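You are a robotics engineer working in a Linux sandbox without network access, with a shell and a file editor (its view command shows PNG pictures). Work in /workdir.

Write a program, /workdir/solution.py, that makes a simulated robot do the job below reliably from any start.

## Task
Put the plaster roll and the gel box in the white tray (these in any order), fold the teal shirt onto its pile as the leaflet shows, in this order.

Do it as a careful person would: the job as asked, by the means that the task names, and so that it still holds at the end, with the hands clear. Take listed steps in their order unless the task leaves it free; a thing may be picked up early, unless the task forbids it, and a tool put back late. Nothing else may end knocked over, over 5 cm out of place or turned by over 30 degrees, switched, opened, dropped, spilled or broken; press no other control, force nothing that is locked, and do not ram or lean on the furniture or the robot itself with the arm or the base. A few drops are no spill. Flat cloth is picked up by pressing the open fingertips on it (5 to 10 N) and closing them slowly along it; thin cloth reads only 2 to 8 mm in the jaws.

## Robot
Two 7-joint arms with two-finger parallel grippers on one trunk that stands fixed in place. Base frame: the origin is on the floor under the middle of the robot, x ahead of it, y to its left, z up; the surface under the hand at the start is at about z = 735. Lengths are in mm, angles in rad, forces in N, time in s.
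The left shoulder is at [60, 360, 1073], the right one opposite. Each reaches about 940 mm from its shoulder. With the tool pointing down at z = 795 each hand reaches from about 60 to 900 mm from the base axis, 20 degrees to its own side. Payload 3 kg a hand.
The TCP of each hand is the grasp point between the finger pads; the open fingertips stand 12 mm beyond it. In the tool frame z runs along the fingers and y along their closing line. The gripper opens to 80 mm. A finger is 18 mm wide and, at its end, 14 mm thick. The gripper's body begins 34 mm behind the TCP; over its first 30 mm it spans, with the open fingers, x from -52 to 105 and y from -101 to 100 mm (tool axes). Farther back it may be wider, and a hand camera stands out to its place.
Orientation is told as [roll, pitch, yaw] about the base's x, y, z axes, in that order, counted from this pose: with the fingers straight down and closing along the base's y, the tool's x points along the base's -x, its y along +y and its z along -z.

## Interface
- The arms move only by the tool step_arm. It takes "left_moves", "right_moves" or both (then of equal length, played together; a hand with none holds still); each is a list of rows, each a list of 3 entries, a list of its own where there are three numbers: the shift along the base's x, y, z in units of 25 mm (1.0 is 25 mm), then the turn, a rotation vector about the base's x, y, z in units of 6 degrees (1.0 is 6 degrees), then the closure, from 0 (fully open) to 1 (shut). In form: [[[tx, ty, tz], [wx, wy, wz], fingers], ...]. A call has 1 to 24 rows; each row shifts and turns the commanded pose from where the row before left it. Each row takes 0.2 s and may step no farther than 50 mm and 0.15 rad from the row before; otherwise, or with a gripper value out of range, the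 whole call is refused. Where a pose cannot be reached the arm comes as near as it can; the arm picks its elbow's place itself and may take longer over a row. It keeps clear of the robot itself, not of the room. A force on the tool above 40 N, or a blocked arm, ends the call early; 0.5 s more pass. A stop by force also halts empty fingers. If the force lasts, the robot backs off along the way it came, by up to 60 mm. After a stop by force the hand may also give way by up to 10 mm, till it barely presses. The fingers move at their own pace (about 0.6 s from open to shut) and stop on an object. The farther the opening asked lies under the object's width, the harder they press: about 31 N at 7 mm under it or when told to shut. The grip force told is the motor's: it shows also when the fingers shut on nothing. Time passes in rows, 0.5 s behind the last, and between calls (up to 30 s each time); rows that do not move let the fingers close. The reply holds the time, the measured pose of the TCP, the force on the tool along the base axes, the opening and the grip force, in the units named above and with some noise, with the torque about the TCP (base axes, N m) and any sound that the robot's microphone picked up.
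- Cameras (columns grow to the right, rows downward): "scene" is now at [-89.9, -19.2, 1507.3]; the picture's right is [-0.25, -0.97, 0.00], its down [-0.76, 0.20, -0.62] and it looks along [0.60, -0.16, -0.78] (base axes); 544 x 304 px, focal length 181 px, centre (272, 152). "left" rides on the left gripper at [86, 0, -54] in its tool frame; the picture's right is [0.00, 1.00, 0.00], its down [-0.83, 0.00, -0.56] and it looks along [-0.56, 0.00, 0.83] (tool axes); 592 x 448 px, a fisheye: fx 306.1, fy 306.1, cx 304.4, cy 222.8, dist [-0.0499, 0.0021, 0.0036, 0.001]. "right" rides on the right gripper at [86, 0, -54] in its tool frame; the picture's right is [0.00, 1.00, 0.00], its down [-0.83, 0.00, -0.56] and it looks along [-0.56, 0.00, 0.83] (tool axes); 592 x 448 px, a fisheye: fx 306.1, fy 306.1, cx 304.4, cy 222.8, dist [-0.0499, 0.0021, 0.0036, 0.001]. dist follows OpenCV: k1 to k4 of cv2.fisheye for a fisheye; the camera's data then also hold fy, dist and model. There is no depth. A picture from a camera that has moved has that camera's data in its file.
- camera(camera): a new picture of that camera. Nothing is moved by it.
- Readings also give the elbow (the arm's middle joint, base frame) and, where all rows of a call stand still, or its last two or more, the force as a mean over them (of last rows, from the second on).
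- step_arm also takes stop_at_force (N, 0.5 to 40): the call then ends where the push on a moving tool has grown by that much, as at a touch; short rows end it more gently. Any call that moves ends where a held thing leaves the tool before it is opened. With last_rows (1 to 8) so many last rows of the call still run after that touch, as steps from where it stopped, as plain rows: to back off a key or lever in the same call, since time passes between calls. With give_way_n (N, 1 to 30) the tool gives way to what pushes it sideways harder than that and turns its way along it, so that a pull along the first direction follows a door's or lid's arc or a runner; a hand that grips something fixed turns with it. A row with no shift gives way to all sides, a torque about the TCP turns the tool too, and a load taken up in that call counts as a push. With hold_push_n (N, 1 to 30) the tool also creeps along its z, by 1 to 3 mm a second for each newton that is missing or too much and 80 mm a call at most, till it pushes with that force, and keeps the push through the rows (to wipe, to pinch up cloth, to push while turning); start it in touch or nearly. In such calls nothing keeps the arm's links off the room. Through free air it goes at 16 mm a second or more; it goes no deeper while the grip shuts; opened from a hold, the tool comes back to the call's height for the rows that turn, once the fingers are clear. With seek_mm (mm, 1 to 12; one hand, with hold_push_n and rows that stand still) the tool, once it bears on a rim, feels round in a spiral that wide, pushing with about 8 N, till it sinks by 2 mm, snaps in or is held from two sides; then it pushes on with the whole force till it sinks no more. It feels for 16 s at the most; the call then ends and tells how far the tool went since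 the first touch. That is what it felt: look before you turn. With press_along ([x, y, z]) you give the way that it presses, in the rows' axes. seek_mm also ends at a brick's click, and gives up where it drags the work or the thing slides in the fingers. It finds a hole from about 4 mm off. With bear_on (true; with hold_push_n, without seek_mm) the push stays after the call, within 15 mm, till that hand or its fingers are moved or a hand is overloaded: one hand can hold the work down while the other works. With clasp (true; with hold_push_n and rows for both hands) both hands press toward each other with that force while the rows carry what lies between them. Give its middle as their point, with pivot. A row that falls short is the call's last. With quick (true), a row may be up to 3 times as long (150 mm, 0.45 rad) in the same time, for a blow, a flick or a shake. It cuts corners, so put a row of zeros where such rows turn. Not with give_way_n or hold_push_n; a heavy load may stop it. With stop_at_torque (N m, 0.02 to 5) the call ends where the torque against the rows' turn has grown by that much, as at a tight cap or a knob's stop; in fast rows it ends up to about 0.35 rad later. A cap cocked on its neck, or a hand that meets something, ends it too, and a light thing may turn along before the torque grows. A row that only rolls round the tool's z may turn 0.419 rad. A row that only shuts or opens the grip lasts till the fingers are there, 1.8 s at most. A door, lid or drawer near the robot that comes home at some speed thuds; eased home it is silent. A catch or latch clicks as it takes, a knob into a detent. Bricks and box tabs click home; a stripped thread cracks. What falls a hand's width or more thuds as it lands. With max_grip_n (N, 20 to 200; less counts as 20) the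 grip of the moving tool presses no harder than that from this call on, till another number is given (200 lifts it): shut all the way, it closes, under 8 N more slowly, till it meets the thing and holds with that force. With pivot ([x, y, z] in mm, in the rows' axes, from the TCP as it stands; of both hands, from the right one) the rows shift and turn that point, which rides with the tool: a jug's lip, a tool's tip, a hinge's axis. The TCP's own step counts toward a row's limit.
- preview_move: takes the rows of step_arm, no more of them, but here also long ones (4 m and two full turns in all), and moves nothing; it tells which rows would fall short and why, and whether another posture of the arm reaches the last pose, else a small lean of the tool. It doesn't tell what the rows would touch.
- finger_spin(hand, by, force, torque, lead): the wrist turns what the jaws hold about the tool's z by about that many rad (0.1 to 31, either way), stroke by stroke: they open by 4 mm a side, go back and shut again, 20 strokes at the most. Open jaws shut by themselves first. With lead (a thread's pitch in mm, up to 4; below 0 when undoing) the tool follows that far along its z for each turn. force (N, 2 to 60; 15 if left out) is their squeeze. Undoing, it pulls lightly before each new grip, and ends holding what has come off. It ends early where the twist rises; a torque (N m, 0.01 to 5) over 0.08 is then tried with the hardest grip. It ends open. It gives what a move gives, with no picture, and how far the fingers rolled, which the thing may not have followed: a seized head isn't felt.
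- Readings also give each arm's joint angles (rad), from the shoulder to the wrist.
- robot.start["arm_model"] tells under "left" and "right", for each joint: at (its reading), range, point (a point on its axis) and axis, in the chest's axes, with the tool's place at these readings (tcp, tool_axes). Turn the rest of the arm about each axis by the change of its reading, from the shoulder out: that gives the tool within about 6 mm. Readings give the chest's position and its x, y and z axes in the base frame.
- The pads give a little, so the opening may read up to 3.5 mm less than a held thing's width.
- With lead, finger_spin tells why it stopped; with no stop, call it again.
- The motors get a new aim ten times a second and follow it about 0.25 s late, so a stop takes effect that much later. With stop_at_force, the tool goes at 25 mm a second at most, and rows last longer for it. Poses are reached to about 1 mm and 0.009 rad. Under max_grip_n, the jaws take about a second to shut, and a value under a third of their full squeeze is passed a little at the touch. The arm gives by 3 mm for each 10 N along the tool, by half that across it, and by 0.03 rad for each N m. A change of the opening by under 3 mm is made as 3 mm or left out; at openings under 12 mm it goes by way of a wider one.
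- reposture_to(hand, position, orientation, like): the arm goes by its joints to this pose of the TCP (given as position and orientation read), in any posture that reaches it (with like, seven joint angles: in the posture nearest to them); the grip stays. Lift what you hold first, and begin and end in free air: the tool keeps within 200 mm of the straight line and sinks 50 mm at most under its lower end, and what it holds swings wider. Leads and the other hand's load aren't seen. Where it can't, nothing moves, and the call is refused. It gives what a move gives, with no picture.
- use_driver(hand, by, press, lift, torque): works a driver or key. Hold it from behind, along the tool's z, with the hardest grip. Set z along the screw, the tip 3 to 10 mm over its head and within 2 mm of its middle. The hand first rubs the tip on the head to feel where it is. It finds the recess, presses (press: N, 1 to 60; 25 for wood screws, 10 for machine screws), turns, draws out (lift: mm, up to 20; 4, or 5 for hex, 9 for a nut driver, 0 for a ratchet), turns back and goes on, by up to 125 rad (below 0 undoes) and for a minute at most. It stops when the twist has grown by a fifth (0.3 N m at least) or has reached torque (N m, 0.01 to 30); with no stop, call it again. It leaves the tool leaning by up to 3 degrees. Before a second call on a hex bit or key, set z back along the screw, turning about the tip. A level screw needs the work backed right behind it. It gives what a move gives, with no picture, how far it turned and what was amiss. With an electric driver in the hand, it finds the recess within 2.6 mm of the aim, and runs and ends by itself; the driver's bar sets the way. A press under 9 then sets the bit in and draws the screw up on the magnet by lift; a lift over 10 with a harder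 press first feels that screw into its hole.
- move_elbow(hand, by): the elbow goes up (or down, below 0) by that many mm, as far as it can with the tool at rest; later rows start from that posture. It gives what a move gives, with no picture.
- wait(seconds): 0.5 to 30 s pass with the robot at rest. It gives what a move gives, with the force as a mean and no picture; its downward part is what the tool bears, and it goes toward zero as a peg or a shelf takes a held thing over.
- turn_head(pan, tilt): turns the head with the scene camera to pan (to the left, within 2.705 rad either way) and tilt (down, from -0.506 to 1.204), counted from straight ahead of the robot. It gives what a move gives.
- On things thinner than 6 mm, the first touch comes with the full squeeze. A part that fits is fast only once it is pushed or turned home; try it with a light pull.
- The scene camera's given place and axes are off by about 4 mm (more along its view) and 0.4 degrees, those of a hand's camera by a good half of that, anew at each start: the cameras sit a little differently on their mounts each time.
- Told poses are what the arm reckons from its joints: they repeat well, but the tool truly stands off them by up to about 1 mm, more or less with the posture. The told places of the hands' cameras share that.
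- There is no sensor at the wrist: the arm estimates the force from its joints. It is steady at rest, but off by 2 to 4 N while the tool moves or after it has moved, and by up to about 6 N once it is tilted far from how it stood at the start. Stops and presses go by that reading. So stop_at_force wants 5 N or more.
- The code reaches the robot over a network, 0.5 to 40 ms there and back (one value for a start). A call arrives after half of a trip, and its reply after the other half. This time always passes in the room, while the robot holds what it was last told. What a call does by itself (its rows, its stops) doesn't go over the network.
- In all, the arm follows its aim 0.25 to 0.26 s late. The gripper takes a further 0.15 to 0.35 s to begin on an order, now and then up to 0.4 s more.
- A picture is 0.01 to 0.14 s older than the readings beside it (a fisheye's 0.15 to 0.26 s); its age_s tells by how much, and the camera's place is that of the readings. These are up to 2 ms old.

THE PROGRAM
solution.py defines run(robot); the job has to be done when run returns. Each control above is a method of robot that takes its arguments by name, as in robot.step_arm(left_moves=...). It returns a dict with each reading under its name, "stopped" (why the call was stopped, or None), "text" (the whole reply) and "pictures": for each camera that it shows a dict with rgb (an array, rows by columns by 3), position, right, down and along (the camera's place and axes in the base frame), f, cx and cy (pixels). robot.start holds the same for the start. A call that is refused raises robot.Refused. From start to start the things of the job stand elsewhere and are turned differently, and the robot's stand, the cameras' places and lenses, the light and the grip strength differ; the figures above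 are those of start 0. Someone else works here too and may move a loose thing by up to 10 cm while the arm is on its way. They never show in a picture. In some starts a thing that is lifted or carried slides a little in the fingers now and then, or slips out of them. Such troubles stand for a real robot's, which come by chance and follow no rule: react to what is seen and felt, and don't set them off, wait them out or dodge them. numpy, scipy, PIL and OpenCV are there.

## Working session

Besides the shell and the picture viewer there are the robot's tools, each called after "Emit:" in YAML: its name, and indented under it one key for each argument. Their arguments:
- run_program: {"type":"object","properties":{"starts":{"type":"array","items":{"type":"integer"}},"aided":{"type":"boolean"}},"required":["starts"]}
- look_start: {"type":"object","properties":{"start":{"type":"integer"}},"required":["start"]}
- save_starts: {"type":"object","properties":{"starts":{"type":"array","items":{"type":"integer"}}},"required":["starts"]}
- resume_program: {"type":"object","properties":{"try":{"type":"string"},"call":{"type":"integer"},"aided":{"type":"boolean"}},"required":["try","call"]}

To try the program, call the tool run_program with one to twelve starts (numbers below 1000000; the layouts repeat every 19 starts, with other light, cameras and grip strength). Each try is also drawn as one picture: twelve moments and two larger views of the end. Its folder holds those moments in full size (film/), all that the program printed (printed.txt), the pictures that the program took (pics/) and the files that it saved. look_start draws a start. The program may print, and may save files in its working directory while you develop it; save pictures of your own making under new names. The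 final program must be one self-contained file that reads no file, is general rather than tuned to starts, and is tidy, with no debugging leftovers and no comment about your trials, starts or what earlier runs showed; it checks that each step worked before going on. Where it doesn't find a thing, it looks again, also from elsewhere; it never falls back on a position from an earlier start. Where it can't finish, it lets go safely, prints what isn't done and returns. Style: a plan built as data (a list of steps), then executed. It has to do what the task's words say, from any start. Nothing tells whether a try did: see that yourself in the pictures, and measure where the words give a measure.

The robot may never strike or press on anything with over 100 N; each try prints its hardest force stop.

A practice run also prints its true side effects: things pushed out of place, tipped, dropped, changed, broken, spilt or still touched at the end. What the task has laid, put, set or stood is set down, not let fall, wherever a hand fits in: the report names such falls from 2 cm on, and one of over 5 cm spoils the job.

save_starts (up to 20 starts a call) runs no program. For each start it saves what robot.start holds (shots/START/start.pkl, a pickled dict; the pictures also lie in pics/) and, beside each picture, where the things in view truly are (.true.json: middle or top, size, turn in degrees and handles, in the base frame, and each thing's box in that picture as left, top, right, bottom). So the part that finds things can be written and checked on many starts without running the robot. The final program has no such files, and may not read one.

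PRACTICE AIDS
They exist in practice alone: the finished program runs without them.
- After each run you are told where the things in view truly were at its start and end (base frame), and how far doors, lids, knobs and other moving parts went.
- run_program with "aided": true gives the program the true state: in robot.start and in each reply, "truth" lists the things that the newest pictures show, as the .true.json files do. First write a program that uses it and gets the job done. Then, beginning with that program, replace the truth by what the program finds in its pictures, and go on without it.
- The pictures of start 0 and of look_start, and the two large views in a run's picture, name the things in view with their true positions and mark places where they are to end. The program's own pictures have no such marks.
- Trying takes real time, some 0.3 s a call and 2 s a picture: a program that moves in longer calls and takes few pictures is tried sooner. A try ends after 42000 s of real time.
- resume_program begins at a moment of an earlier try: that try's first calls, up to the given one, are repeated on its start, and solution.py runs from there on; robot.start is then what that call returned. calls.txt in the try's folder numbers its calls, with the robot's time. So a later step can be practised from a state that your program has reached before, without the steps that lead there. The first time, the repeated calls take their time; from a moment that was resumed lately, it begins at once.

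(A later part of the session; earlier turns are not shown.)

View /workdir/v/a.png

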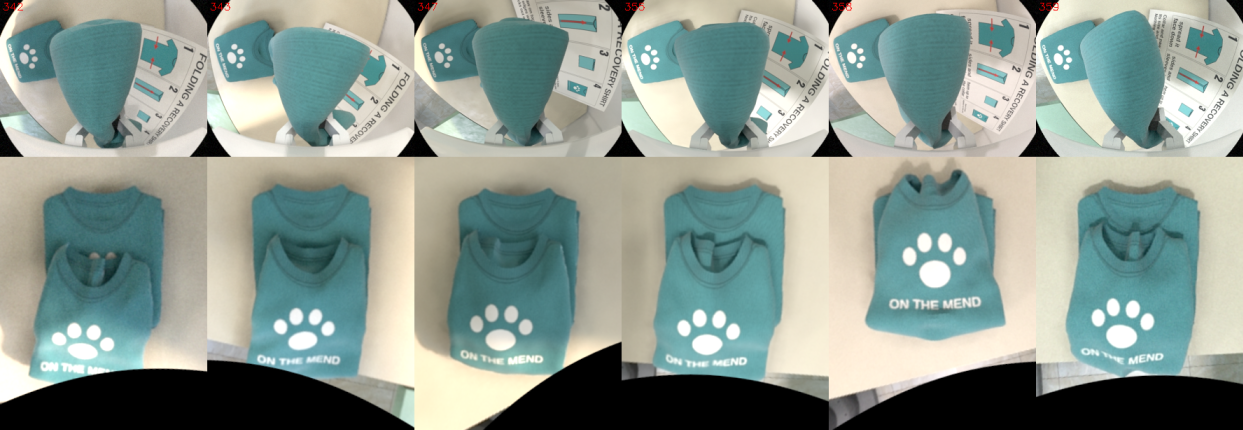

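```bash
cd /workdir && ls && wc -l c[0-9]_*.py && cat c3_cloth.py
```

```text
__pycache__
c1_base.py
c2_tray.py
c3_cloth.py
c4_plan.py
chk.py
ci.py
clr.py
dev.py
e.py
e8.py
e8_old.py
er.py
fs.py
fsd.py
hang.py
hg.py
lib.py
log.txt
logs.sh
mk.sh
mk2.py
mock.py
multi.py
old_c3_run16.txt
old_c3_run9.txt
old_sol_run17.txt
old_sol_run18.txt
old_sol_run25.txt
osheet.py
ov.py
pics
pk.py
pl.py
pv.py
replay.py
rs.py
runs
rv.py
rx.py
rxv.py
sheet.py
shots
sm.sh
solution.py
st.py
start0
t1.py
t2.py
top.py
top2.py
truth.py
v
vt.py
wing.py
  340 c1_base.py
  209 c2_tray.py
  474 c3_cloth.py
   52 c4_plan.py
 1075 total

# ---------------------------------------------------------------------------- finding the shirts

# Half of the spread shirt's outline, from the middle of the hem: u to the collar, v sideways.
HALF_SHIRT = np.array([(0, 0), (0, 165), (260, 165), (247, 203), (337, 257), (405, 135),
                       (435, 60), (447, 53), (434, 28), (430, 0)], float)
SHIRT_MIDDLE = (220, 0)
FOLD_LINE = 94.0                # half the width of a folded shirt
FOLDED_LENGTH = 229.0
STATIONS = np.arange(10, 401, 10)
CLOTH = TABLE + 5               # the plane in which the shirt's outline is read

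# The pad and the four toes of the print, from the middle of a folded shirt.
PAW = np.array([(-46, -0.7), (-23.3, -33.4), (-5.7, -12.9), (-6, 12.4), (-24.1, 32.2)])
PILE_PRINT = TABLE + 31
PILE_TOP = TABLE + 42
NEAT = 25.0                     # how far a folded shirt's edges may lie from the pile's

Sight = namedtuple("Sight", "place view mask")


def half_shirt(side):
    return HALF_SHIRT * (1, side)


def shirt_outline(folded):
    """The shirt's outline with the sides named folded in."""
    outline = np.vstack([half_shirt(1), half_shirt(-1)[-2:0:-1]])
    for side in folded:
        outer = side * outline[:, 1] > FOLD_LINE
        outline[outer] = np.c_[np.where(outline[outer, 0] > 0, 421, 0), np.full(outer.sum(), side * FOLD_LINE)]
    return outline


def find_shirt(job, folded, edge):
    """Finds the shirt, by the middle of its hem, from the part of its edge whose shape is known."""
    near = job.shirt.at(SHIRT_MIDDLE) if job.shirt else np.array([620.0, -200.0])
    for shift in ((0, 0), (0, 0), (-40, 120), (-40, -120), (-90, 0)):
        view = Map(job.arms.look("right", near + shift - (10, 0)), CLOTH, near, 450)
        mask = view.teal()
        score, guess = max((view.match(mask, shirt_outline(sides), np.arange(-40, 41, 5))
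                            for sides in (folded, folded[:-1])), key=lambda entry: entry[0])
        if score < 0.5:
            continue
        shirt, share = max((view.fit(mask, edge, start) for start in (guess, job.shirt or guess)),
                           key=lambda entry: entry[1])
        middle = shirt.at(SHIRT_MIDDLE)
        agreed = score > 0.7 and np.linalg.norm(middle - guess.at(SHIRT_MIDDLE)) < 25
        if (share > 0.55 or agreed) and np.linalg.norm(middle - near) < 130:
            job.shirt = shirt
            return Sight(shirt, view, mask)
        near = guess.at(SHIRT_MIDDLE)
    raise Trouble("the shirt was not found")


def side_edge(sight, side, stations):
    """How far the cloth reaches to one side of the shirt's middle at these distances from the hem."""
    starts = sight.place.at([(u, side * 30) for u in stations])
    return 30 + sight.view.run_of(sight.mask, starts, side * sight.place.axes[1], 240)


def unmoved(arms, sight):
    """Whether the cloth under the right hand still lies as it was seen."""
    view = Map(arms.picture("right"), sight.view.z, arms.pose("right").xy, 90, 2.0)
    points = view.points(view.seen)
    changed = (sight.view.sample(sight.mask, points) > 0.5) != view.teal()[view.seen]
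    return np.mean(changed * sight.view.sample(sight.view.seen, points)) < 0.12


def spot_paw(picture, near):
    """The place of the folded shirt that shows its paw and the height of that print, or None."""
    view = Map(picture, PILE_PRINT, near, 300)
    _, _, stats, centres = cv2.connectedComponentsWithStats((~view.teal()).astype(np.uint8), connectivity=4)
    areas, centres = stats[:, cv2.CC_STAT_AREA], centres[:, ::-1] * view.scale + view.origin
    blobs = centres[(areas > 150) & (areas < 2600)]
    model = (PAW - PAW.mean(axis=0)) @ (1, 1j)
    best = (3.0, None)
    for pad in centres[(areas > 800) & (areas < 2600)]:
        for yaw in range(0, 360, 10):
            shown = blobs[cdist(Place(*pad, yaw).at(PAW - PAW[0]), blobs).argmin(axis=1)]
            middle = shown.mean(axis=0)
            factor = np.vdot(model, (shown - middle) @ (1, 1j)) / np.vdot(model, model)
            error = np.sqrt(np.mean(np.abs((shown - middle) @ (1, 1j) - factor * model) ** 2))
            if error < best[0] and 0.85 < abs(factor) < 1.35:
                paw = Place(*(view.camera[:2] + (middle - view.camera[:2]) / abs(factor)), np.angle(factor, deg=True))
                height = view.camera[2] - (view.camera[2] - PILE_PRINT) / abs(factor)
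                best = (error, (Place(*paw.at(-PAW.mean(axis=0)), paw.yaw), height))
    return best[1]


def find_paw(job, near):
    """The uppermost shirt of the pile and the height of its print, seen from straight above."""
    for shift in ((0, 0), (0, 0), (-70, -130), (-70, 130), (60, 0), (-120, 0)):
        found = spot_paw(job.arms.look("right", near + shift + (30, 0), 1010), near + shift)
        if found and np.linalg.norm(found[0].xy - near) < 50:
            return found
        near = found[0].xy if found else near
    return None


def find_packet(job):
    """The middle of the shirt that lies folded on the table."""
    near = job.shirt.at((330, 0))
    outline = rectangle(215, 180)
    for shift in ((30, 0), (30, 0), (-40, 80), (-40, -80)):
        view = Map(job.arms.look("right", near + shift, 1010), TABLE + 12, near, 250)
        mask = view.teal()
        score, guess = view.match(mask, outline, job.shirt.yaw + np.arange(-20, 21, 5))
        if score > 0.6 and np.linalg.norm(guess.xy - near) < 70:
            stations = np.arange(-85, 71, 5)
            left, right = (view.run_of(mask, guess.at(np.c_[stations, 0 * stations]), side * guess.axes[1], 150)
                           for side in (1, -1))
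            slope, offset = theilslopes((left - right) / 2, stations, method="joint")[:2]
            packet = Place(*guess.at((0, offset)), guess.yaw + np.degrees(slope))
            return Sight(packet, view, mask)
        near = guess.xy if score > 0.6 else near
    raise Trouble("the folded shirt was not found")


def end_of(sight, way):
    """How far the folded shirt reaches from its middle toward the collar (1) or the fold (-1)."""
    starts = sight.place.at([(0, v) for v in range(-20, 21, 5)])
    return np.median(sight.view.run_of(sight.mask, starts, way * sight.place.axes[0], 240))


# ---------------------------------------------------------------------------- handling cloth

# An edge of the cloth, the way into the cloth, the tool's angles, and how much cloth to gather.
Grip = namedtuple("Grip", "edge inward yaw pitch depth")

PRESS = {"hold_push_n": 7, "press_along": [0, 0, -1]}

# Letting go of a gathered edge, row by row: the opening, how far it is stroked flat, and the lift.
SIDE_RELEASE = ((12, 0, 0), (26, 0, 1), (40, 0, 2), (40, 10, 4), (40, 22, 6), (40, 34, 9), (40, 40, 50))
HEM_RELEASE = ((12, 0, 0), (26, 0, 0), (40, 0, 0), (40, 10, 0), (40, 22, 1), (40, 34, 2), (40, 46, 5), (40, 48, 50))


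def holds_cloth(arms, hand):
    return arms.width(hand) > 1.2


def pinch_end(hand, grip, z):
    """The hand where its fingers meet."""
    return leaned(hand, Pose(*(grip.edge + grip.inward * grip.depth), z, grip.yaw, grip.pitch, opening=0))


def pinch_start(hand, grip, z):
    """The open hand with one fingertip just off the edge and the other on the cloth."""
    opening = grip.depth + 4
    return pinch_end(hand, grip, z).moved(-grip.inward * opening / 2, opening=opening)


def pinch_stroke(start, grip):
    """Poses that settle, then close the fingers while the inner one stays where it is."""
    return [start] * 3 + [start.moved(grip.inward * grip.depth * np.clip(k - 1, 0, 8) / 16,
                                      opening=start.opening * max(0, 1 - k / 8)) for k in range(1, 11)]


def hover(arms, grips):
    arms.park([hand for hand in HANDS if hand not in grips])
    arms.travel({hand: pinch_start(hand, grip, 880) for hand, grip in grips.items()}, rest=3)


def pinch(arms, grips, z):
    """Presses the open fingertips on edges of the cloth and gathers them.  Lets go if a hand gets none."""
    missing = grips
    for _ in range(4):
        starts = {hand: pinch_start(hand, grip, z) for hand, grip in missing.items()}
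        arms.move({hand: [start.moved(up=35), start] for hand, start in starts.items()})
        arms.move({hand: pinch_stroke(start, missing[hand]) for hand, start in starts.items()}, **PRESS)
        if any(arms.width(hand) > 14 for hand in missing):
            arms.move({hand: [arms.pose(hand)] * 3 for hand in missing})
        missing = {hand: grip._replace(edge=grip.edge + 4 * grip.inward) for hand, grip in missing.items()
                   if not holds_cloth(arms, hand)}
        if not missing:
            return True
        arms.move({hand: [arms.pose(hand).moved(up=35)] for hand in missing})
    arms.move({hand: [arms.pose(hand).but(opening=40)] for hand in grips})
    arms.park()
    return False


def swing(begin, end, steps):
    """Poses on an arch that keeps the flap hanging slack over its fold."""
    apex = 0.425 * np.linalg.norm(end.xy - begin.xy)
    poses = []
    for k in range(1, steps + 1):
        share = k / steps if 2 * k <= steps else (1 - np.cos(np.pi * k / steps)) / 2
        off = abs(2 * share - 1)
        rise = 1 - off ** 1.3 if 2 * k <= steps else np.sqrt(1 - off ** 2)
        poses.append(begin.toward(end, share).moved(up=apex * rise))
    return poses


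def fold_over(arms, grips, shift, landings, steps):
    """Draws the pinched shirt along by the shift and swings the pinched edge over to the landings."""
    ways = {}
    for hand, grip in grips.items():
        held = arms.pose(hand).moved(3 * grip.inward, 6)
        drawn = leaned(hand, held.moved(shift))
        drag = [held.toward(drawn, share) for share in np.linspace(0, 1, 2 + int(np.linalg.norm(shift) / 30))]
        ways[hand] = drag + [leaned(hand, pose) for pose in swing(drawn, landings[hand], steps)]
    for _ in range(4):
        if arms.move(ways):
            return
        gaps = sum(cdist([arms.pose(hand)[:3]], np.array(way)[:, :3])[0] for hand, way in ways.items())
        ways = {hand: way[min(gaps.argmin() + 1, len(way) - 1):] for hand, way in ways.items()}
    raise Trouble("the hands could not swing the cloth over")


def release(arms, onward, rows):
    """Opens the fingers and strokes the gathered edges flat as the hands leave them."""
    arms.move({hand: [leaned(hand, arms.pose(hand).moved(way * (opening / 2 - 2 + stroke), up, opening=opening))
                      for opening, stroke, up in rows] for hand, way in onward.items()})
    arms.move({hand: [arms.pose(hand).moved((0, 40 * SIDE[hand]), 90)] for hand in onward})
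    arms.park()


# ---------------------------------------------------------------------------- the side folds

CUFF = (299, 234)
CUFF_SLANT = 31
HEM_CORNER = (22, 165)
SIDE_GATHER = 28
LOOSE = 35.0                    # cloth this far beyond its fold line has not been folded in

# The folds run in a little toward the collar, so that the sleeves overlap and stiffen that end.
TAPER = 1.3
# By side: how far inside its line a fold is aimed, and the slack that is left in the sleeve.
CREASE_INSET = {1: 2, -1: 4}
SLEEVE_SLACK = {1: 37, -1: 18}


def side_grip(sight, side, hand, point, slant, pitch):
    """A grip square to a slanting edge, or as nearly so as the hand can reach."""
    for turn in [*range(slant, slant // 2, -5), slant // 2]:
        yaw = sight.place.yaw + side * turn
        grip = Grip(sight.place.at(np.multiply(point, (1, side))), -side * heading(yaw + 90), yaw, pitch, SIDE_GATHER)
        if reaches(hand, pinch_end(hand, grip, TABLE)):
            break
    return grip


def side_grips(sight, side):
    """Grips on what lies beyond the fold line: the near hand takes the sleeve and the other the hem."""
    # The hand at the hem leans back from the other one, as far as the trunk leaves it room.
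    lean = np.interp(sight.place.x, (380, 450), (-6, -18)) if side > 0 else -18
    parts = ((CUFF, CUFF_SLANT, 0, STATIONS[STATIONS > 230]), (HEM_CORNER, 0, lean, STATIONS[STATIONS < 130]))
    grips = {}
    for hand, (point, slant, pitch, stations) in zip(HANDS[::side], parts):
        reach = side_edge(sight, side, stations)
        if reach.max() < FOLD_LINE + LOOSE:
            continue
        if abs(side_edge(sight, side, [point[0]])[0] - point[1]) > 12:
            point, slant = (max(20, stations[reach.argmax()]), reach.max()), 0
        grips[hand] = side_grip(sight, side, hand, point, slant, pitch)
    return grips


def side_landings(shirt, side, grips, shift):
    """Where the hands come down: their grips mirrored in the fold line of the shifted shirt."""
    crease = Place(*shirt.at((0, side * (FOLD_LINE - CREASE_INSET[side]))), shirt.yaw - side * TAPER)
    landings = {}
    for hand, grip in grips.items():
        u, v = crease.local(grip.edge + grip.inward * grip.depth)
        sleeve = SIDE[hand] == side
        spot = crease.at((u, side * SLEEVE_SLACK[side] * sleeve - v)) + shift
        z = TABLE + (15 if sleeve and side < 0 else 11)
        landings[hand] = Pose(*spot, z, 2 * shirt.yaw - grip.yaw, grip.pitch, opening=0)
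    return landings


def shift_into_reach(job, grips):
    """How far to draw the spread shirt to the left so that the left hand reaches its part of both folds."""
    shirt = job.shirt
    room = shirt.local(job.tray.at(TRAY))[:, 1].min() - 175
    for leftward in np.arange(15, max(16, min(room, 170)), 5):
        shift = np.array([-min(20, leftward / 6), leftward])
        corner = Pose(*(shirt.at(np.multiply(HEM_CORNER, (1, -1))) + shift - (0, 15)), TABLE, pitch=-18)
        landings = side_landings(shirt, 1, grips, shift - (0, 35))
        if reaches("left", corner) and all(reaches(hand, leaned(hand, pose, 14)) for hand, pose in landings.items()):
            break
    return shift


def fold_side(job, side):
    """Folds one side with its sleeve in, till nothing of it lies beyond the fold line."""
    arms = job.arms
    folded = [1] if side < 0 else []
    edge = job.edge if folded else along_line(half_shirt(-1), 6)
    for attempt in range(5):
        sight = find_shirt(job, folded, edge)
        grips = side_grips(sight, side)
        if not grips:
            straight = np.c_[STATIONS, side * side_edge(sight, side, STATIONS)]
            ends = along_line(HALF_SHIRT[:2] * 0.4, 6), along_line(HALF_SHIRT[6:], 6)
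            job.edge = np.vstack([straight, *ends, *(part * (1, -1) for part in ends)])
            return
        hover(arms, grips)
        if "right" in grips and attempt < 2 and not unmoved(arms, sight):
            continue
        if not pinch(arms, grips, TABLE + 7):
            continue
        shift = np.zeros(2)
        if len(grips) == 2:
            shift = shift_into_reach(job, grips) if side > 0 else -15 * sight.place.axes[1]
        landings = side_landings(sight.place, side, grips, shift)
        fold_over(arms, grips, shift, {hand: leaned(hand, pose) for hand, pose in landings.items()}, 10)
        release(arms, {hand: -side * heading(pose.yaw + 90) for hand, pose in landings.items()}, SIDE_RELEASE)
        job.shirt, folded = sight.place.moved(shift), [1, -1] if side < 0 else [1]
    raise Trouble("a side of the shirt would not stay folded in")


# ---------------------------------------------------------------------------- the hem

HEM_GATHER = 38
HEM_LANDING = 410               # from where the hem lay to the collar, less what the fold takes up


def hem_grips(sight):
    """Grips just inside both corners of the hem, and where they come down on the shoulders."""
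    shirt, forward = sight.place, sight.place.axes[0]
    corners = {side: np.median(side_edge(sight, side, range(15, 46, 5))) for side in (1, -1)}
    shoulders = {side: np.median(side_edge(sight, side, range(360, 401, 5))) for side in (1, -1)}
    drift = (shoulders[1] - shoulders[-1] - corners[1] + corners[-1]) / 2
    grips, landings = {}, {}
    for hand, side in SIDE.items():
        v, yaw = side * (corners[side] - 14), shirt.yaw - side * 90
        hem = 40 - np.median(sight.view.run_of(sight.mask, shirt.at([(40, v + k) for k in (-6, 0, 6)]), -forward, 80))
        grips[hand] = Grip(shirt.at((hem, v)), forward, yaw, -14, HEM_GATHER)
        landings[hand] = Pose(*shirt.at((HEM_LANDING - HEM_GATHER, v + drift)), TABLE + 17, yaw, -14, opening=0)
    return grips, landings


def fold_hem(job):
    """Both hands take the hem, draw the shirt into reach and lay the hem up to the collar."""
    arms = job.arms
    for attempt in range(4):
        sight = find_shirt(job, [1, -1], job.edge)
        forward = sight.place.axes[0]
        grips, landings = hem_grips(sight)
        for back in range(20, 201, 10):
            if all(reaches(hand, pose.moved((60 - back) * forward)) for hand, pose in landings.items()):
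                break
        shift = -back * forward
        hover(arms, grips)
        if attempt < 2 and not unmoved(arms, sight):
            continue
        if not pinch(arms, grips, TABLE + 11):
            continue
        fold_over(arms, grips, shift, {hand: pose.moved(shift) for hand, pose in landings.items()}, 16)
        release(arms, dict.fromkeys(HANDS, forward), HEM_RELEASE)
        job.shirt = sight.place.moved(shift)
        packet = find_packet(job)
        if end_of(packet, 1) + end_of(packet, -1) < FOLDED_LENGTH + 2 * NEAT:
            return
    raise Trouble("the hem would not stay folded up")


# ---------------------------------------------------------------------------- onto the pile

# A deep pinch doubles the fold over along its width, which keeps the hanging shirt from pleating.
FOLD_GATHER = 75
HANGING = 177                   # from the fingertips down to the collar
FOLD_OPENS = 62                 # the gathered fold comes to lie so far beyond the fingertips
CARRY_HEIGHT = 1000.0
PRINT_AHEAD = 18                # a shirt laid like this shows its print so much nearer the collar end

# Leaving the laid fold, row by row: the opening, the way back and the lift.
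PILE_RELEASE = ((12, 2, 2), (24, 5, 5), (24, 12, 6), (24, 26, 8), (24, 45, 14), (24, 50, 100))
# Where the laid shirt is smoothed, along the pile, and the opening that each stroke begins with.
SMOOTHING = ((86, 22), (60, 30), (-90, 40))


def find_pile(job):
    found = find_paw(job, job.pile.xy if job.pile else np.array([560.0, -600.0]))
    if not found:
        raise Trouble("the pile was not found")
    job.pile, job.print_height = found


def calibrate_camera(job):
    """Looks at the pile again with the hand turned by a right angle: the camera's error turns with it.

    That error would count twice, at the pinch and at the pile, since the shirt is turned round between them.
    """
    turned = spot_paw(job.arms.look("right", job.pile.xy + (0, 30), 1010, yaw=90), job.pile.xy)
    if turned and np.linalg.norm(turned[0].xy - job.pile.xy) < 18:
        error = (turned[0].xy - job.pile.xy) @ (1, 1j) / (1j - 1)
        job.arms.camera_error["right"] = np.array([error.real, error.imag])
        job.pile = job.pile.moved(-job.arms.camera_error["right"])


def lift_by_fold(arms, forward):
    """Peels the pinched shirt off the table, going toward its collar as far as the arm reaches."""
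    held = arms.pose("right")
    high = held.but(z=CARRY_HEIGHT)
    ahead = next((far for far in range(150, 0, -10) if reaches("right", high.moved(far * forward))), 0)
    arms.move({"right": [held.moved(3 * forward, 10), held.moved(0.6 * ahead * forward, 150),
                         high.moved(ahead * forward)]}, step=30)


def way_down(pile, lean):
    """From over the pile's far edge: the collar trails onto it, then the fold is laid over toward the robot."""
    end = FOLD_OPENS - FOLDED_LENGTH / 2
    marks = ((158, CARRY_HEIGHT, 15), (158, PILE_TOP + HANGING - 15, 15), (114, PILE_TOP + HANGING - 20, 20),
             (end + 43, PILE_TOP + 46, lean - 3), (end, PILE_TOP + 28, lean), (end, PILE_TOP + 26, lean))
    return [Pose(*pile.at((u, 0)), z, pile.yaw - 90, 0, roll, 0) for u, z, roll in marks]


def lay_on_pile(job):
    """Turns the hanging shirt round and lets it down on the pile.  False if it has left the fingers."""
    arms = job.arms
    for lean in (56, 46, 36):
        over = way_down(job.pile, lean)[0]
        if not arms.move({"right": [over] * 4}):
            arms.travel({"right": over}, rest=3)
        if not holds_cloth(arms, "right"):
            return False
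        found = spot_paw(arms.picture("right"), job.pile.xy)
        if found and np.linalg.norm(found[0].xy - job.pile.xy) > 15:
            job.pile = found[0]
        way, forward = way_down(job.pile, lean)[1:], job.pile.axes[0]
        if arms.move({"right": way}, step=22):
            arms.move({"right": [way[-1].moved(-back * forward, up, opening=opening)
                                 for opening, back, up in PILE_RELEASE]})
            arms.move({"right": [arms.pose("right").moved(100 * forward, 70, roll=0)]})
            return True
    raise Trouble("the hand could not get down to the pile")


def turn_onto_pile(job):
    """Lifts the folded shirt by its fold, turns it over and lays it on the pile."""
    arms = job.arms
    for attempt in range(4):
        sight = find_packet(job)
        packet, forward = sight.place, sight.place.axes[0]
        grips = {"right": Grip(packet.at((-end_of(sight, -1), 0)), forward, packet.yaw + 90, 0, FOLD_GATHER)}
        hover(arms, grips)
        if attempt < 2 and not unmoved(arms, sight):
            continue
        if not pinch(arms, grips, TABLE + 16):
            continue
        lift_by_fold(arms, forward)
        if holds_cloth(arms, "right") and lay_on_pile(job):
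            return
    raise Trouble("the folded shirt would not stay in the fingers")


def smooth(job):
    """Presses lightly on the laid shirt and parts the fingers across it, at the collar and at the fold."""
    arms, pile = job.arms, job.pile
    found = find_paw(job, pile.xy)
    middle = np.clip(pile.local(found[0].xy)[1], -NEAT, NEAT) if found else 0.0
    for u, opening in SMOOTHING:
        spot = Pose(*pile.at((u, middle)), PILE_TOP + 28, pile.yaw, opening=opening)
        if arms.move({"right": [spot.moved(up=50), spot]}):
            stroke = [spot] * 5 + [spot.toward(spot.but(opening=76), k / 6) for k in range(1, 7)]
            arms.move({"right": stroke}, **{**PRESS, "hold_push_n": 5})
        arms.rise(["right"], PILE_TOP + 80)


def check_pile(job):
    """The print on top has to be higher than the pile's was and in line with it, with no cloth far outside."""
    pile = job.pile
    found = find_paw(job, pile.xy)
    if not found or found[1] < job.print_height + 12:
        raise Trouble("the shirt does not show its print on top of the pile")
    off = np.abs(pile.local(found[0].xy) - (PRINT_AHEAD, 0)).max()
    view = Map(job.arms.picture("right"), PILE_TOP + 10, pile.xy, 220)
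    outside = along_line(rectangle(FOLDED_LENGTH + 2 * NEAT, 2 * FOLD_LINE + 2 * NEAT), 4, closed=True)
    spilt = view.sample(view.teal(), pile.at(outside)).mean()
    if off > NEAT or spilt > 0.02 or abs(wrapped(found[0].yaw - pile.yaw)) > 10:
        raise Trouble("the shirt does not lie square on the pile")
```

```bash
cd /workdir && cat c4_plan.py
```

```text
# ---------------------------------------------------------------------------- the plan

Step = namedtuple("Step", "words action arguments", defaults=((),))

PLAN = [
    Step("find the tray", find_tray),
    Step("put the plaster roll in the tray", put_in_tray, (ROLL,)),
    Step("put the gel box in the tray", put_in_tray, (BOX,)),
    Step("see that the plaster roll is still in the tray", put_in_tray, (ROLL,)),
    Step("fold the shirt's left side and sleeve in", fold_side, (1,)),
    Step("fold the shirt's right side and sleeve in", fold_side, (-1,)),
    Step("fold the hem up to the collar", fold_hem),
    Step("find the pile", find_pile),
    Step("calibrate the hand camera on the pile", calibrate_camera),
    Step("turn the shirt over onto the pile", turn_onto_pile),
    Step("smooth the shirt", smooth),
    Step("see that the shirt lies square on the pile", check_pile),
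]


class Job:
    """The arms, and where things were last seen."""

    def __init__(self, robot):
        self.arms = Arms(robot)
        self.tray = self.shirt = self.pile = None
        self.print_height = None
        self.edge = None        # the part of the shirt's outline that the next fold leaves as it is


def withdraw(arms):
    """Sets down what a hand still holds, lets go of it and lifts both hands clear."""
    for hand in HANDS:
        if arms.opening[hand] == 0 and holds_cloth(arms, hand):
            arms.move({hand: [arms.pose(hand).but(z=TABLE + 10)]}, stop_at_force=8)
            open_on(arms, hand, arms.width(hand) + 15)
    arms.rise(height=950)


def run(robot):
    job = Job(robot)
    for number, step in enumerate(PLAN):
        try:
            step.action(job, *step.arguments)
        except (Trouble, robot.Refused) as trouble:
            print(f"Stopped: {trouble}.")
            print("Not done:", "; ".join(rest.words for rest in PLAN[number:]))
            break
    else:
        print("The roll and the box are in the tray, and the shirt lies folded on its pile.")
    withdraw(job.arms)
```

```bash
cd /workdir && cat c1_base.py
```

```text
"""Puts the plaster roll and the gel box in the tray, then folds the shirt onto its pile.

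Lengths are in mm and angles in degrees.  Poses name the point between the fingertips.
"""
from collections import namedtuple

import cv2
import numpy as np
from scipy.ndimage import map_coordinates
from scipy.optimize import least_squares
from scipy.spatial.distance import cdist
from scipy.spatial.transform import Rotation
from scipy.stats import theilslopes

TABLE = 735.0
HANDS = ("left", "right")
SIDE = {"left": 1, "right": -1}
SHOULDER = {hand: np.array([60.0, 360.0 * side, 1073.0]) for hand, side in SIDE.items()}
OPEN = 80.0
TIP = 12.0                      # the fingertips stand this far beyond the TCP
WRIST_REACH = 710.0             # farthest that a wrist is asked to go from its shoulder


class Trouble(Exception):
    """A step could not be done."""


# ---------------------------------------------------------------------------- geometry

def heading(angle):
    return np.array([np.cos(np.radians(angle)), np.sin(np.radians(angle))])


def bearing(vector):
    return np.degrees(np.arctan2(vector[1], vector[0]))


def wrapped(angle, period=360.0):
    return (angle + period / 2) % period - period / 2


def rectangle(length, width):
    return np.array([(1, 1), (-1, 1), (-1, -1), (1, -1)]) * (length / 2, width / 2)


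def along_line(corners, spacing, closed=False):
    """Evenly spaced points on a line through the corners."""
    corners = np.vstack([corners, corners[0]]) if closed else np.asarray(corners, float)
    way = np.r_[0, np.cumsum(np.linalg.norm(np.diff(corners, axis=0), axis=1))]
    marks = np.arange(0, way[-1], spacing)
    return np.stack([np.interp(marks, way, corners[:, k]) for k in (0, 1)], axis=1)


class Place(namedtuple("Place", "x y yaw")):
    """Where a thing lies on the table: its own axes are u (along its yaw) and v (to the left)."""

    @property
    def xy(self):
        return np.array([self.x, self.y])

    @property
    def axes(self):
        return np.array([heading(self.yaw), heading(self.yaw + 90)])

    def at(self, points):
        return np.asarray(points, float) @ self.axes + self.xy

    def local(self, points):
        return (np.asarray(points, float) - self.xy) @ self.axes.T

    def moved(self, shift):
        return Place(*(self.xy + shift), self.yaw)


class Pose(namedtuple("Pose", "x y z yaw pitch roll opening", defaults=(0.0, 0.0, 0.0, OPEN))):
    """A hand's fingertips, the tool's angles from straight down, and the opening asked."""

    @property
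    def xy(self):
        return np.array([self.x, self.y])

    @property
    def turn(self):
        return Rotation.from_euler("xyz", [self.roll, self.pitch, self.yaw], degrees=True)

    @property
    def pointing(self):
        return self.turn.apply([0.0, 0.0, -1.0])

    @property
    def tcp(self):
        return np.array(self[:3]) - TIP * self.pointing

    def but(self, **changes):
        return self._replace(**changes)

    def moved(self, shift=(0.0, 0.0), up=0.0, **changes):
        return self._replace(x=self.x + shift[0], y=self.y + shift[1], z=self.z + up, **changes)

    def toward(self, other, share):
        return Pose(*(np.array(self) + (np.array(other) - np.array(self)) * share))


def reaches(hand, pose):
    """Whether the wrist stays within the arm's length of the shoulder."""
    flange = pose.tcp - 207 * pose.pointing
    back = SHOULDER[hand] - flange
    across = back - pose.pointing * (back @ pose.pointing)
    return np.linalg.norm(back - 88 * across / np.linalg.norm(across)) <= WRIST_REACH


def leaned(hand, pose, most=18):
    """The pose with the least lean about the closing line that brings it into reach."""
    for lean in range(0, most + 1, 2):
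        for pitch in (pose.pitch - lean, pose.pitch + lean):
            if reaches(hand, pose.but(pitch=pitch)):
                return pose.but(pitch=pitch)
    return pose.but(pitch=pose.pitch - most)


# ---------------------------------------------------------------------------- the arms

PARKED = {"left": Pose(430, 330, 1020), "right": Pose(430, -400, 1020)}


class Arms:
    """Moves the hands through lists of poses and keeps the newest readings."""

    def __init__(self, robot):
        self.robot = robot
        self.readings = robot.start
        self.opening = {hand: OPEN for hand in HANDS}
        self.camera_error = {hand: np.zeros(2) for hand in HANDS}   # level, for a hand at no yaw

    def pose(self, hand):
        roll, pitch, yaw = np.degrees(self.readings[hand + "_orientation"])
        tcp = Pose(*self.readings[hand + "_position"], yaw, pitch, roll, self.opening[hand])
        return Pose(*(np.array(tcp[:3]) + TIP * tcp.pointing), *tcp[3:])

    def width(self, hand):
        return self.readings[hand + "_width"]

    def move(self, ways, step=48.0, **options):
        """Takes each hand named through its poses, the hands in step with each other."""
        tracks = {hand: [self.pose(hand)] for hand in ways}
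        for goals in zip(*ways.values()):
            legs = [(track[-1], goal) for track, goal in zip(tracks.values(), goals)]
            count = max(self.rows_needed(begin, end, step) for begin, end in legs)
            for track, (begin, end) in zip(tracks.values(), legs):
                track += [begin.toward(end, (k + 1) / count) for k in range(count)]
        length = len(next(iter(tracks.values()))) - 1
        for first in range(0, length, 24):
            parts = {hand: track[first:first + 25] for hand, track in tracks.items()}
            moves = {hand + "_moves": [self.row(a, b) for a, b in zip(part, part[1:])]
                     for hand, part in parts.items()}
            self.readings = self.robot.step_arm(**moves, **options)
            self.opening.update({hand: part[-1].opening for hand, part in parts.items()})
            if self.readings["stopped"] or any(np.linalg.norm(self.pose(hand).xy - part[-1].xy) > 12
                                               for hand, part in parts.items()):
                return False
        return True

    @staticmethod
    def rows_needed(begin, end, step):
        turn = np.linalg.norm(np.array(end[3:6]) - np.array(begin[3:6]))
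        if abs(end.yaw - begin.yaw) > 1:
            turn *= 1.0 + abs(np.sin(np.radians(max(abs(begin.pitch), abs(end.pitch))))) / 2
        shift = np.linalg.norm(np.array(end[:3]) - np.array(begin[:3]))
        return max(1, int(np.ceil(shift / step)), int(np.ceil(turn / 8.4)))

    @staticmethod
    def row(begin, end):
        turn = (end.turn * begin.turn.inv()).as_rotvec(degrees=True)
        closure = float(np.clip(1 - end.opening / OPEN, 0, 1))
        return [((end.tcp - begin.tcp) / 25).tolist(), (turn / 6).tolist(), closure]

    def untwist(self, hand):
        """Brings an arm whose joints have wound up back to its plain posture, elbow up."""
        joints, pose = self.readings[hand + "_joint angles"], self.pose(hand)
        if abs(joints[2]) < 0.7 and abs(joints[4]) < 1.0:
            return
        way = SIDE[hand] * np.radians(bearing(pose.xy - SHOULDER[hand][:2]))
        plain = [-way, 0.2, 0.0, 2.0, 0.0, 1.0, SIDE[hand] * np.radians(pose.yaw) - way]
        try:
            self.readings = self.robot.reposture_to(hand=hand, position=list(self.readings[hand + "_position"]),
                                                    orientation=list(self.readings[hand + "_orientation"]),
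                                                    like=[float(angle) for angle in plain])
        except self.robot.Refused:
            pass

    def travel(self, goals, rest=0):
        """A move high through free air, which has to arrive, with some still rows at its end."""
        for _ in range(3):
            arrived = self.move({hand: [goal] * (1 + rest) for hand, goal in goals.items()})
            if self.readings["stopped"]:
                self.rise(height=950)
            for hand in goals:
                self.untwist(hand)
            if arrived:
                return
        raise Trouble("an arm could not get where it had to go")

    def rise(self, hands=HANDS, height=880.0):
        """Lifts the hands straight up, clear of all that stands on the table."""
        low = {hand: [self.pose(hand).but(z=height)] for hand in hands if self.pose(hand).z < height - 5}
        if low:
            self.move(low)

    def park(self, hands=HANDS):
        self.rise()
        away = {hand: PARKED[hand] for hand in hands
                if np.abs(np.subtract(self.pose(hand), PARKED[hand])).max() > 8}
        if away:
            self.travel(away)

    def picture(self, hand):
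        picture = self.robot.camera(camera=hand)["pictures"][hand]
        error = Place(0, 0, self.pose(hand).yaw).at(self.camera_error[hand])
        return {**picture, "position": np.subtract(picture["position"], (*error, 0))}

    def look(self, hand, point, height=1065.0, yaw=0.0):
        """A picture from over a point of the table, with the other hand out of the way."""
        self.park([other for other in HANDS if other != hand])
        goal = Pose(point[0], point[1], height, yaw, pitch=15)
        while not reaches(hand, goal):
            goal = goal.moved(-10 * heading(bearing(goal.xy - SHOULDER[hand][:2])))
        self.travel({hand: goal}, rest=4)
        return self.picture(hand)


# ---------------------------------------------------------------------------- pictures

GRIPPER_IN_PICTURE = np.array([
    (0, 380), (80, 380), (135, 288), (215, 288), (215, 345), (170, 405), (440, 405),
    (398, 345), (398, 288), (478, 288), (535, 380), (592, 380), (592, 448), (0, 448)])


def project(picture, points):
    """Columns and rows at which a hand's fisheye camera shows points of the base frame."""
    rays = points - np.array(picture["position"])
    x, y, z = (rays @ np.array(picture[axis]) for axis in ("right", "down", "along"))
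    radius = np.hypot(x, y) + 1e-9
    angle = np.arctan2(radius, z)
    bent = angle * np.polyval([*picture["dist"][::-1], 1.0], angle ** 2) / radius
    return picture["cx"] + picture["f"] * bent * x, picture["cy"] + picture["fy"] * bent * y


class Map:
    """A picture redrawn on a level plane: rows run along x and columns along y."""

    def __init__(self, picture, z, centre, half, scale=1.0):
        self.z, self.scale = z, scale
        self.camera = np.array(picture["position"], float)
        self.origin = np.asarray(centre, float) - half
        ticks = np.arange(0, 2 * half, scale)
        x, y = np.meshgrid(self.origin[0] + ticks, self.origin[1] + ticks, indexing="ij")
        columns, rows = (a.astype(np.float32) for a in project(picture, np.dstack([x, y, 0 * x + z])))
        usable = np.zeros(picture["rgb"].shape[:2], np.uint8)
        cv2.circle(usable, (int(picture["cx"]), int(picture["cy"])), 300, 1, -1)
        cv2.fillPoly(usable, [GRIPPER_IN_PICTURE], 0)
        usable[:2] = usable[:, :2] = usable[:, -2:] = 0
        self.seen = cv2.remap(usable, columns, rows, cv2.INTER_NEAREST) > 0
        self.rgb = cv2.remap(picture["rgb"].astype(np.float32), columns, rows, cv2.INTER_LINEAR)

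    def points(self, mask):
        return np.argwhere(mask) * self.scale + self.origin

    def sample(self, field, points):
        cells = (np.asarray(points) - self.origin) / self.scale
        return map_coordinates(np.asarray(field, np.float32), np.moveaxis(cells, -1, 0),
                               output=float, order=1, mode="nearest")

    def hues(self, blur=1.2):
        """Red over green and green over blue, as logarithms, whatever the brightness."""
        red, green, blue = np.log(cv2.GaussianBlur(self.rgb, (0, 0), blur / self.scale) + 4).transpose(2, 0, 1)
        return red - green, green - blue

    def hues_off_table(self):
        """The hues less those of the bare table, which fills most of the map."""
        redness, yellowness = self.hues()
        bare = self.seen & ~self.teal() & (self.rgb.min(axis=2) > 0.7 * np.median(self.rgb[self.seen]))
        return redness - np.median(redness[bare]), yellowness - np.median(yellowness[bare])

    def teal(self):
        redness, yellowness = self.hues()
        return (redness < -0.3) & (redness + yellowness < -0.16) & self.seen

    def lowered(self, points, z):
        """Where the map shows points that truly lie at the height z."""
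        share = (self.camera[2] - self.z) / (self.camera[2] - z)
        return self.camera[:2] + (points - self.camera[:2]) * share

    def distance(self, mask):
        """Distance from the mask's edge, below zero inside it."""
        inside, outside = (cv2.distanceTransform(m.astype(np.uint8), cv2.DIST_L2, 5) for m in (mask, ~mask))
        return np.where(mask, 0.5 - inside, outside - 0.5) * self.scale

    def match(self, mask, outline, yaws, band=24.0, within=1000.0, cell=4.0):
        """The place where the mask best fills the outline and leaves a band round it free."""
        field = cv2.resize(np.where(mask, 1.0, -1.0 * self.seen).astype(np.float32), None,
                           fx=self.scale / cell, fy=self.scale / cell, interpolation=cv2.INTER_AREA)
        middle = (outline.min(axis=0) + outline.max(axis=0)) / 2
        half = int((np.linalg.norm(outline - middle, axis=1).max() + band) / cell) + 1
        off_centre = np.hypot(*(np.indices(field.shape) + 0.5 - len(field) / 2)) * cell
        field = np.pad(field, half)
        best = (-1.0, None)
        for yaw in yaws:
            corners = Place(0, 0, yaw).at(outline - middle) / cell + half
            shape = np.zeros((2 * half + 1,) * 2, np.uint8)
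            cv2.fillPoly(shape, [np.round(corners[:, ::-1]).astype(np.int32)], 1)
            ring = (cv2.distanceTransform(1 - shape, cv2.DIST_L2, 3) * cell <= band) & (shape == 0)
            weights = (shape / shape.sum() - ring / ring.sum()).astype(np.float32) / 2
            scores = cv2.matchTemplate(field, weights, cv2.TM_CCORR)
            _, score, _, (column, row) = cv2.minMaxLoc(scores, np.uint8(off_centre <= within))
            if score > best[0]:
                centre = Place(*(self.origin + (np.array([row, column]) + 0.5) * cell), yaw)
                best = (score, Place(*centre.at(-middle), yaw))
        return best

    def fit(self, mask, edge, guess):
        """The place near the guess that lays the edge points on the mask's edge, and the share that lie on it."""
        distance, seen = self.distance(mask), self.seen.astype(np.float32)

        def gaps(change):
            points = Place(*(guess + change)).at(edge)
            return self.sample(distance, points) * self.sample(seen, points)

        change = np.zeros(3)
        for slack in (8.0, 2.5):
            change = least_squares(gaps, change, loss="cauchy", f_scale=slack, x_scale=(1, 1, 0.3)).x
        place = Place(*(guess + change))
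        visible = self.sample(seen, place.at(edge)) > 0.5
        return place, np.sum(np.abs(gaps(change))[visible] < 5) / max(visible.sum(), 0.7 * len(edge))

    def run_of(self, mask, starts, direction, longest):
        """How far the mask goes on from each start in a direction."""
        marks = np.arange(0.0, longest)
        inside = self.sample(mask, starts[:, None] + marks[:, None] * direction) > 0.5
        return np.where(inside.all(axis=1), longest, np.argmin(inside, axis=1) - 0.5)
```

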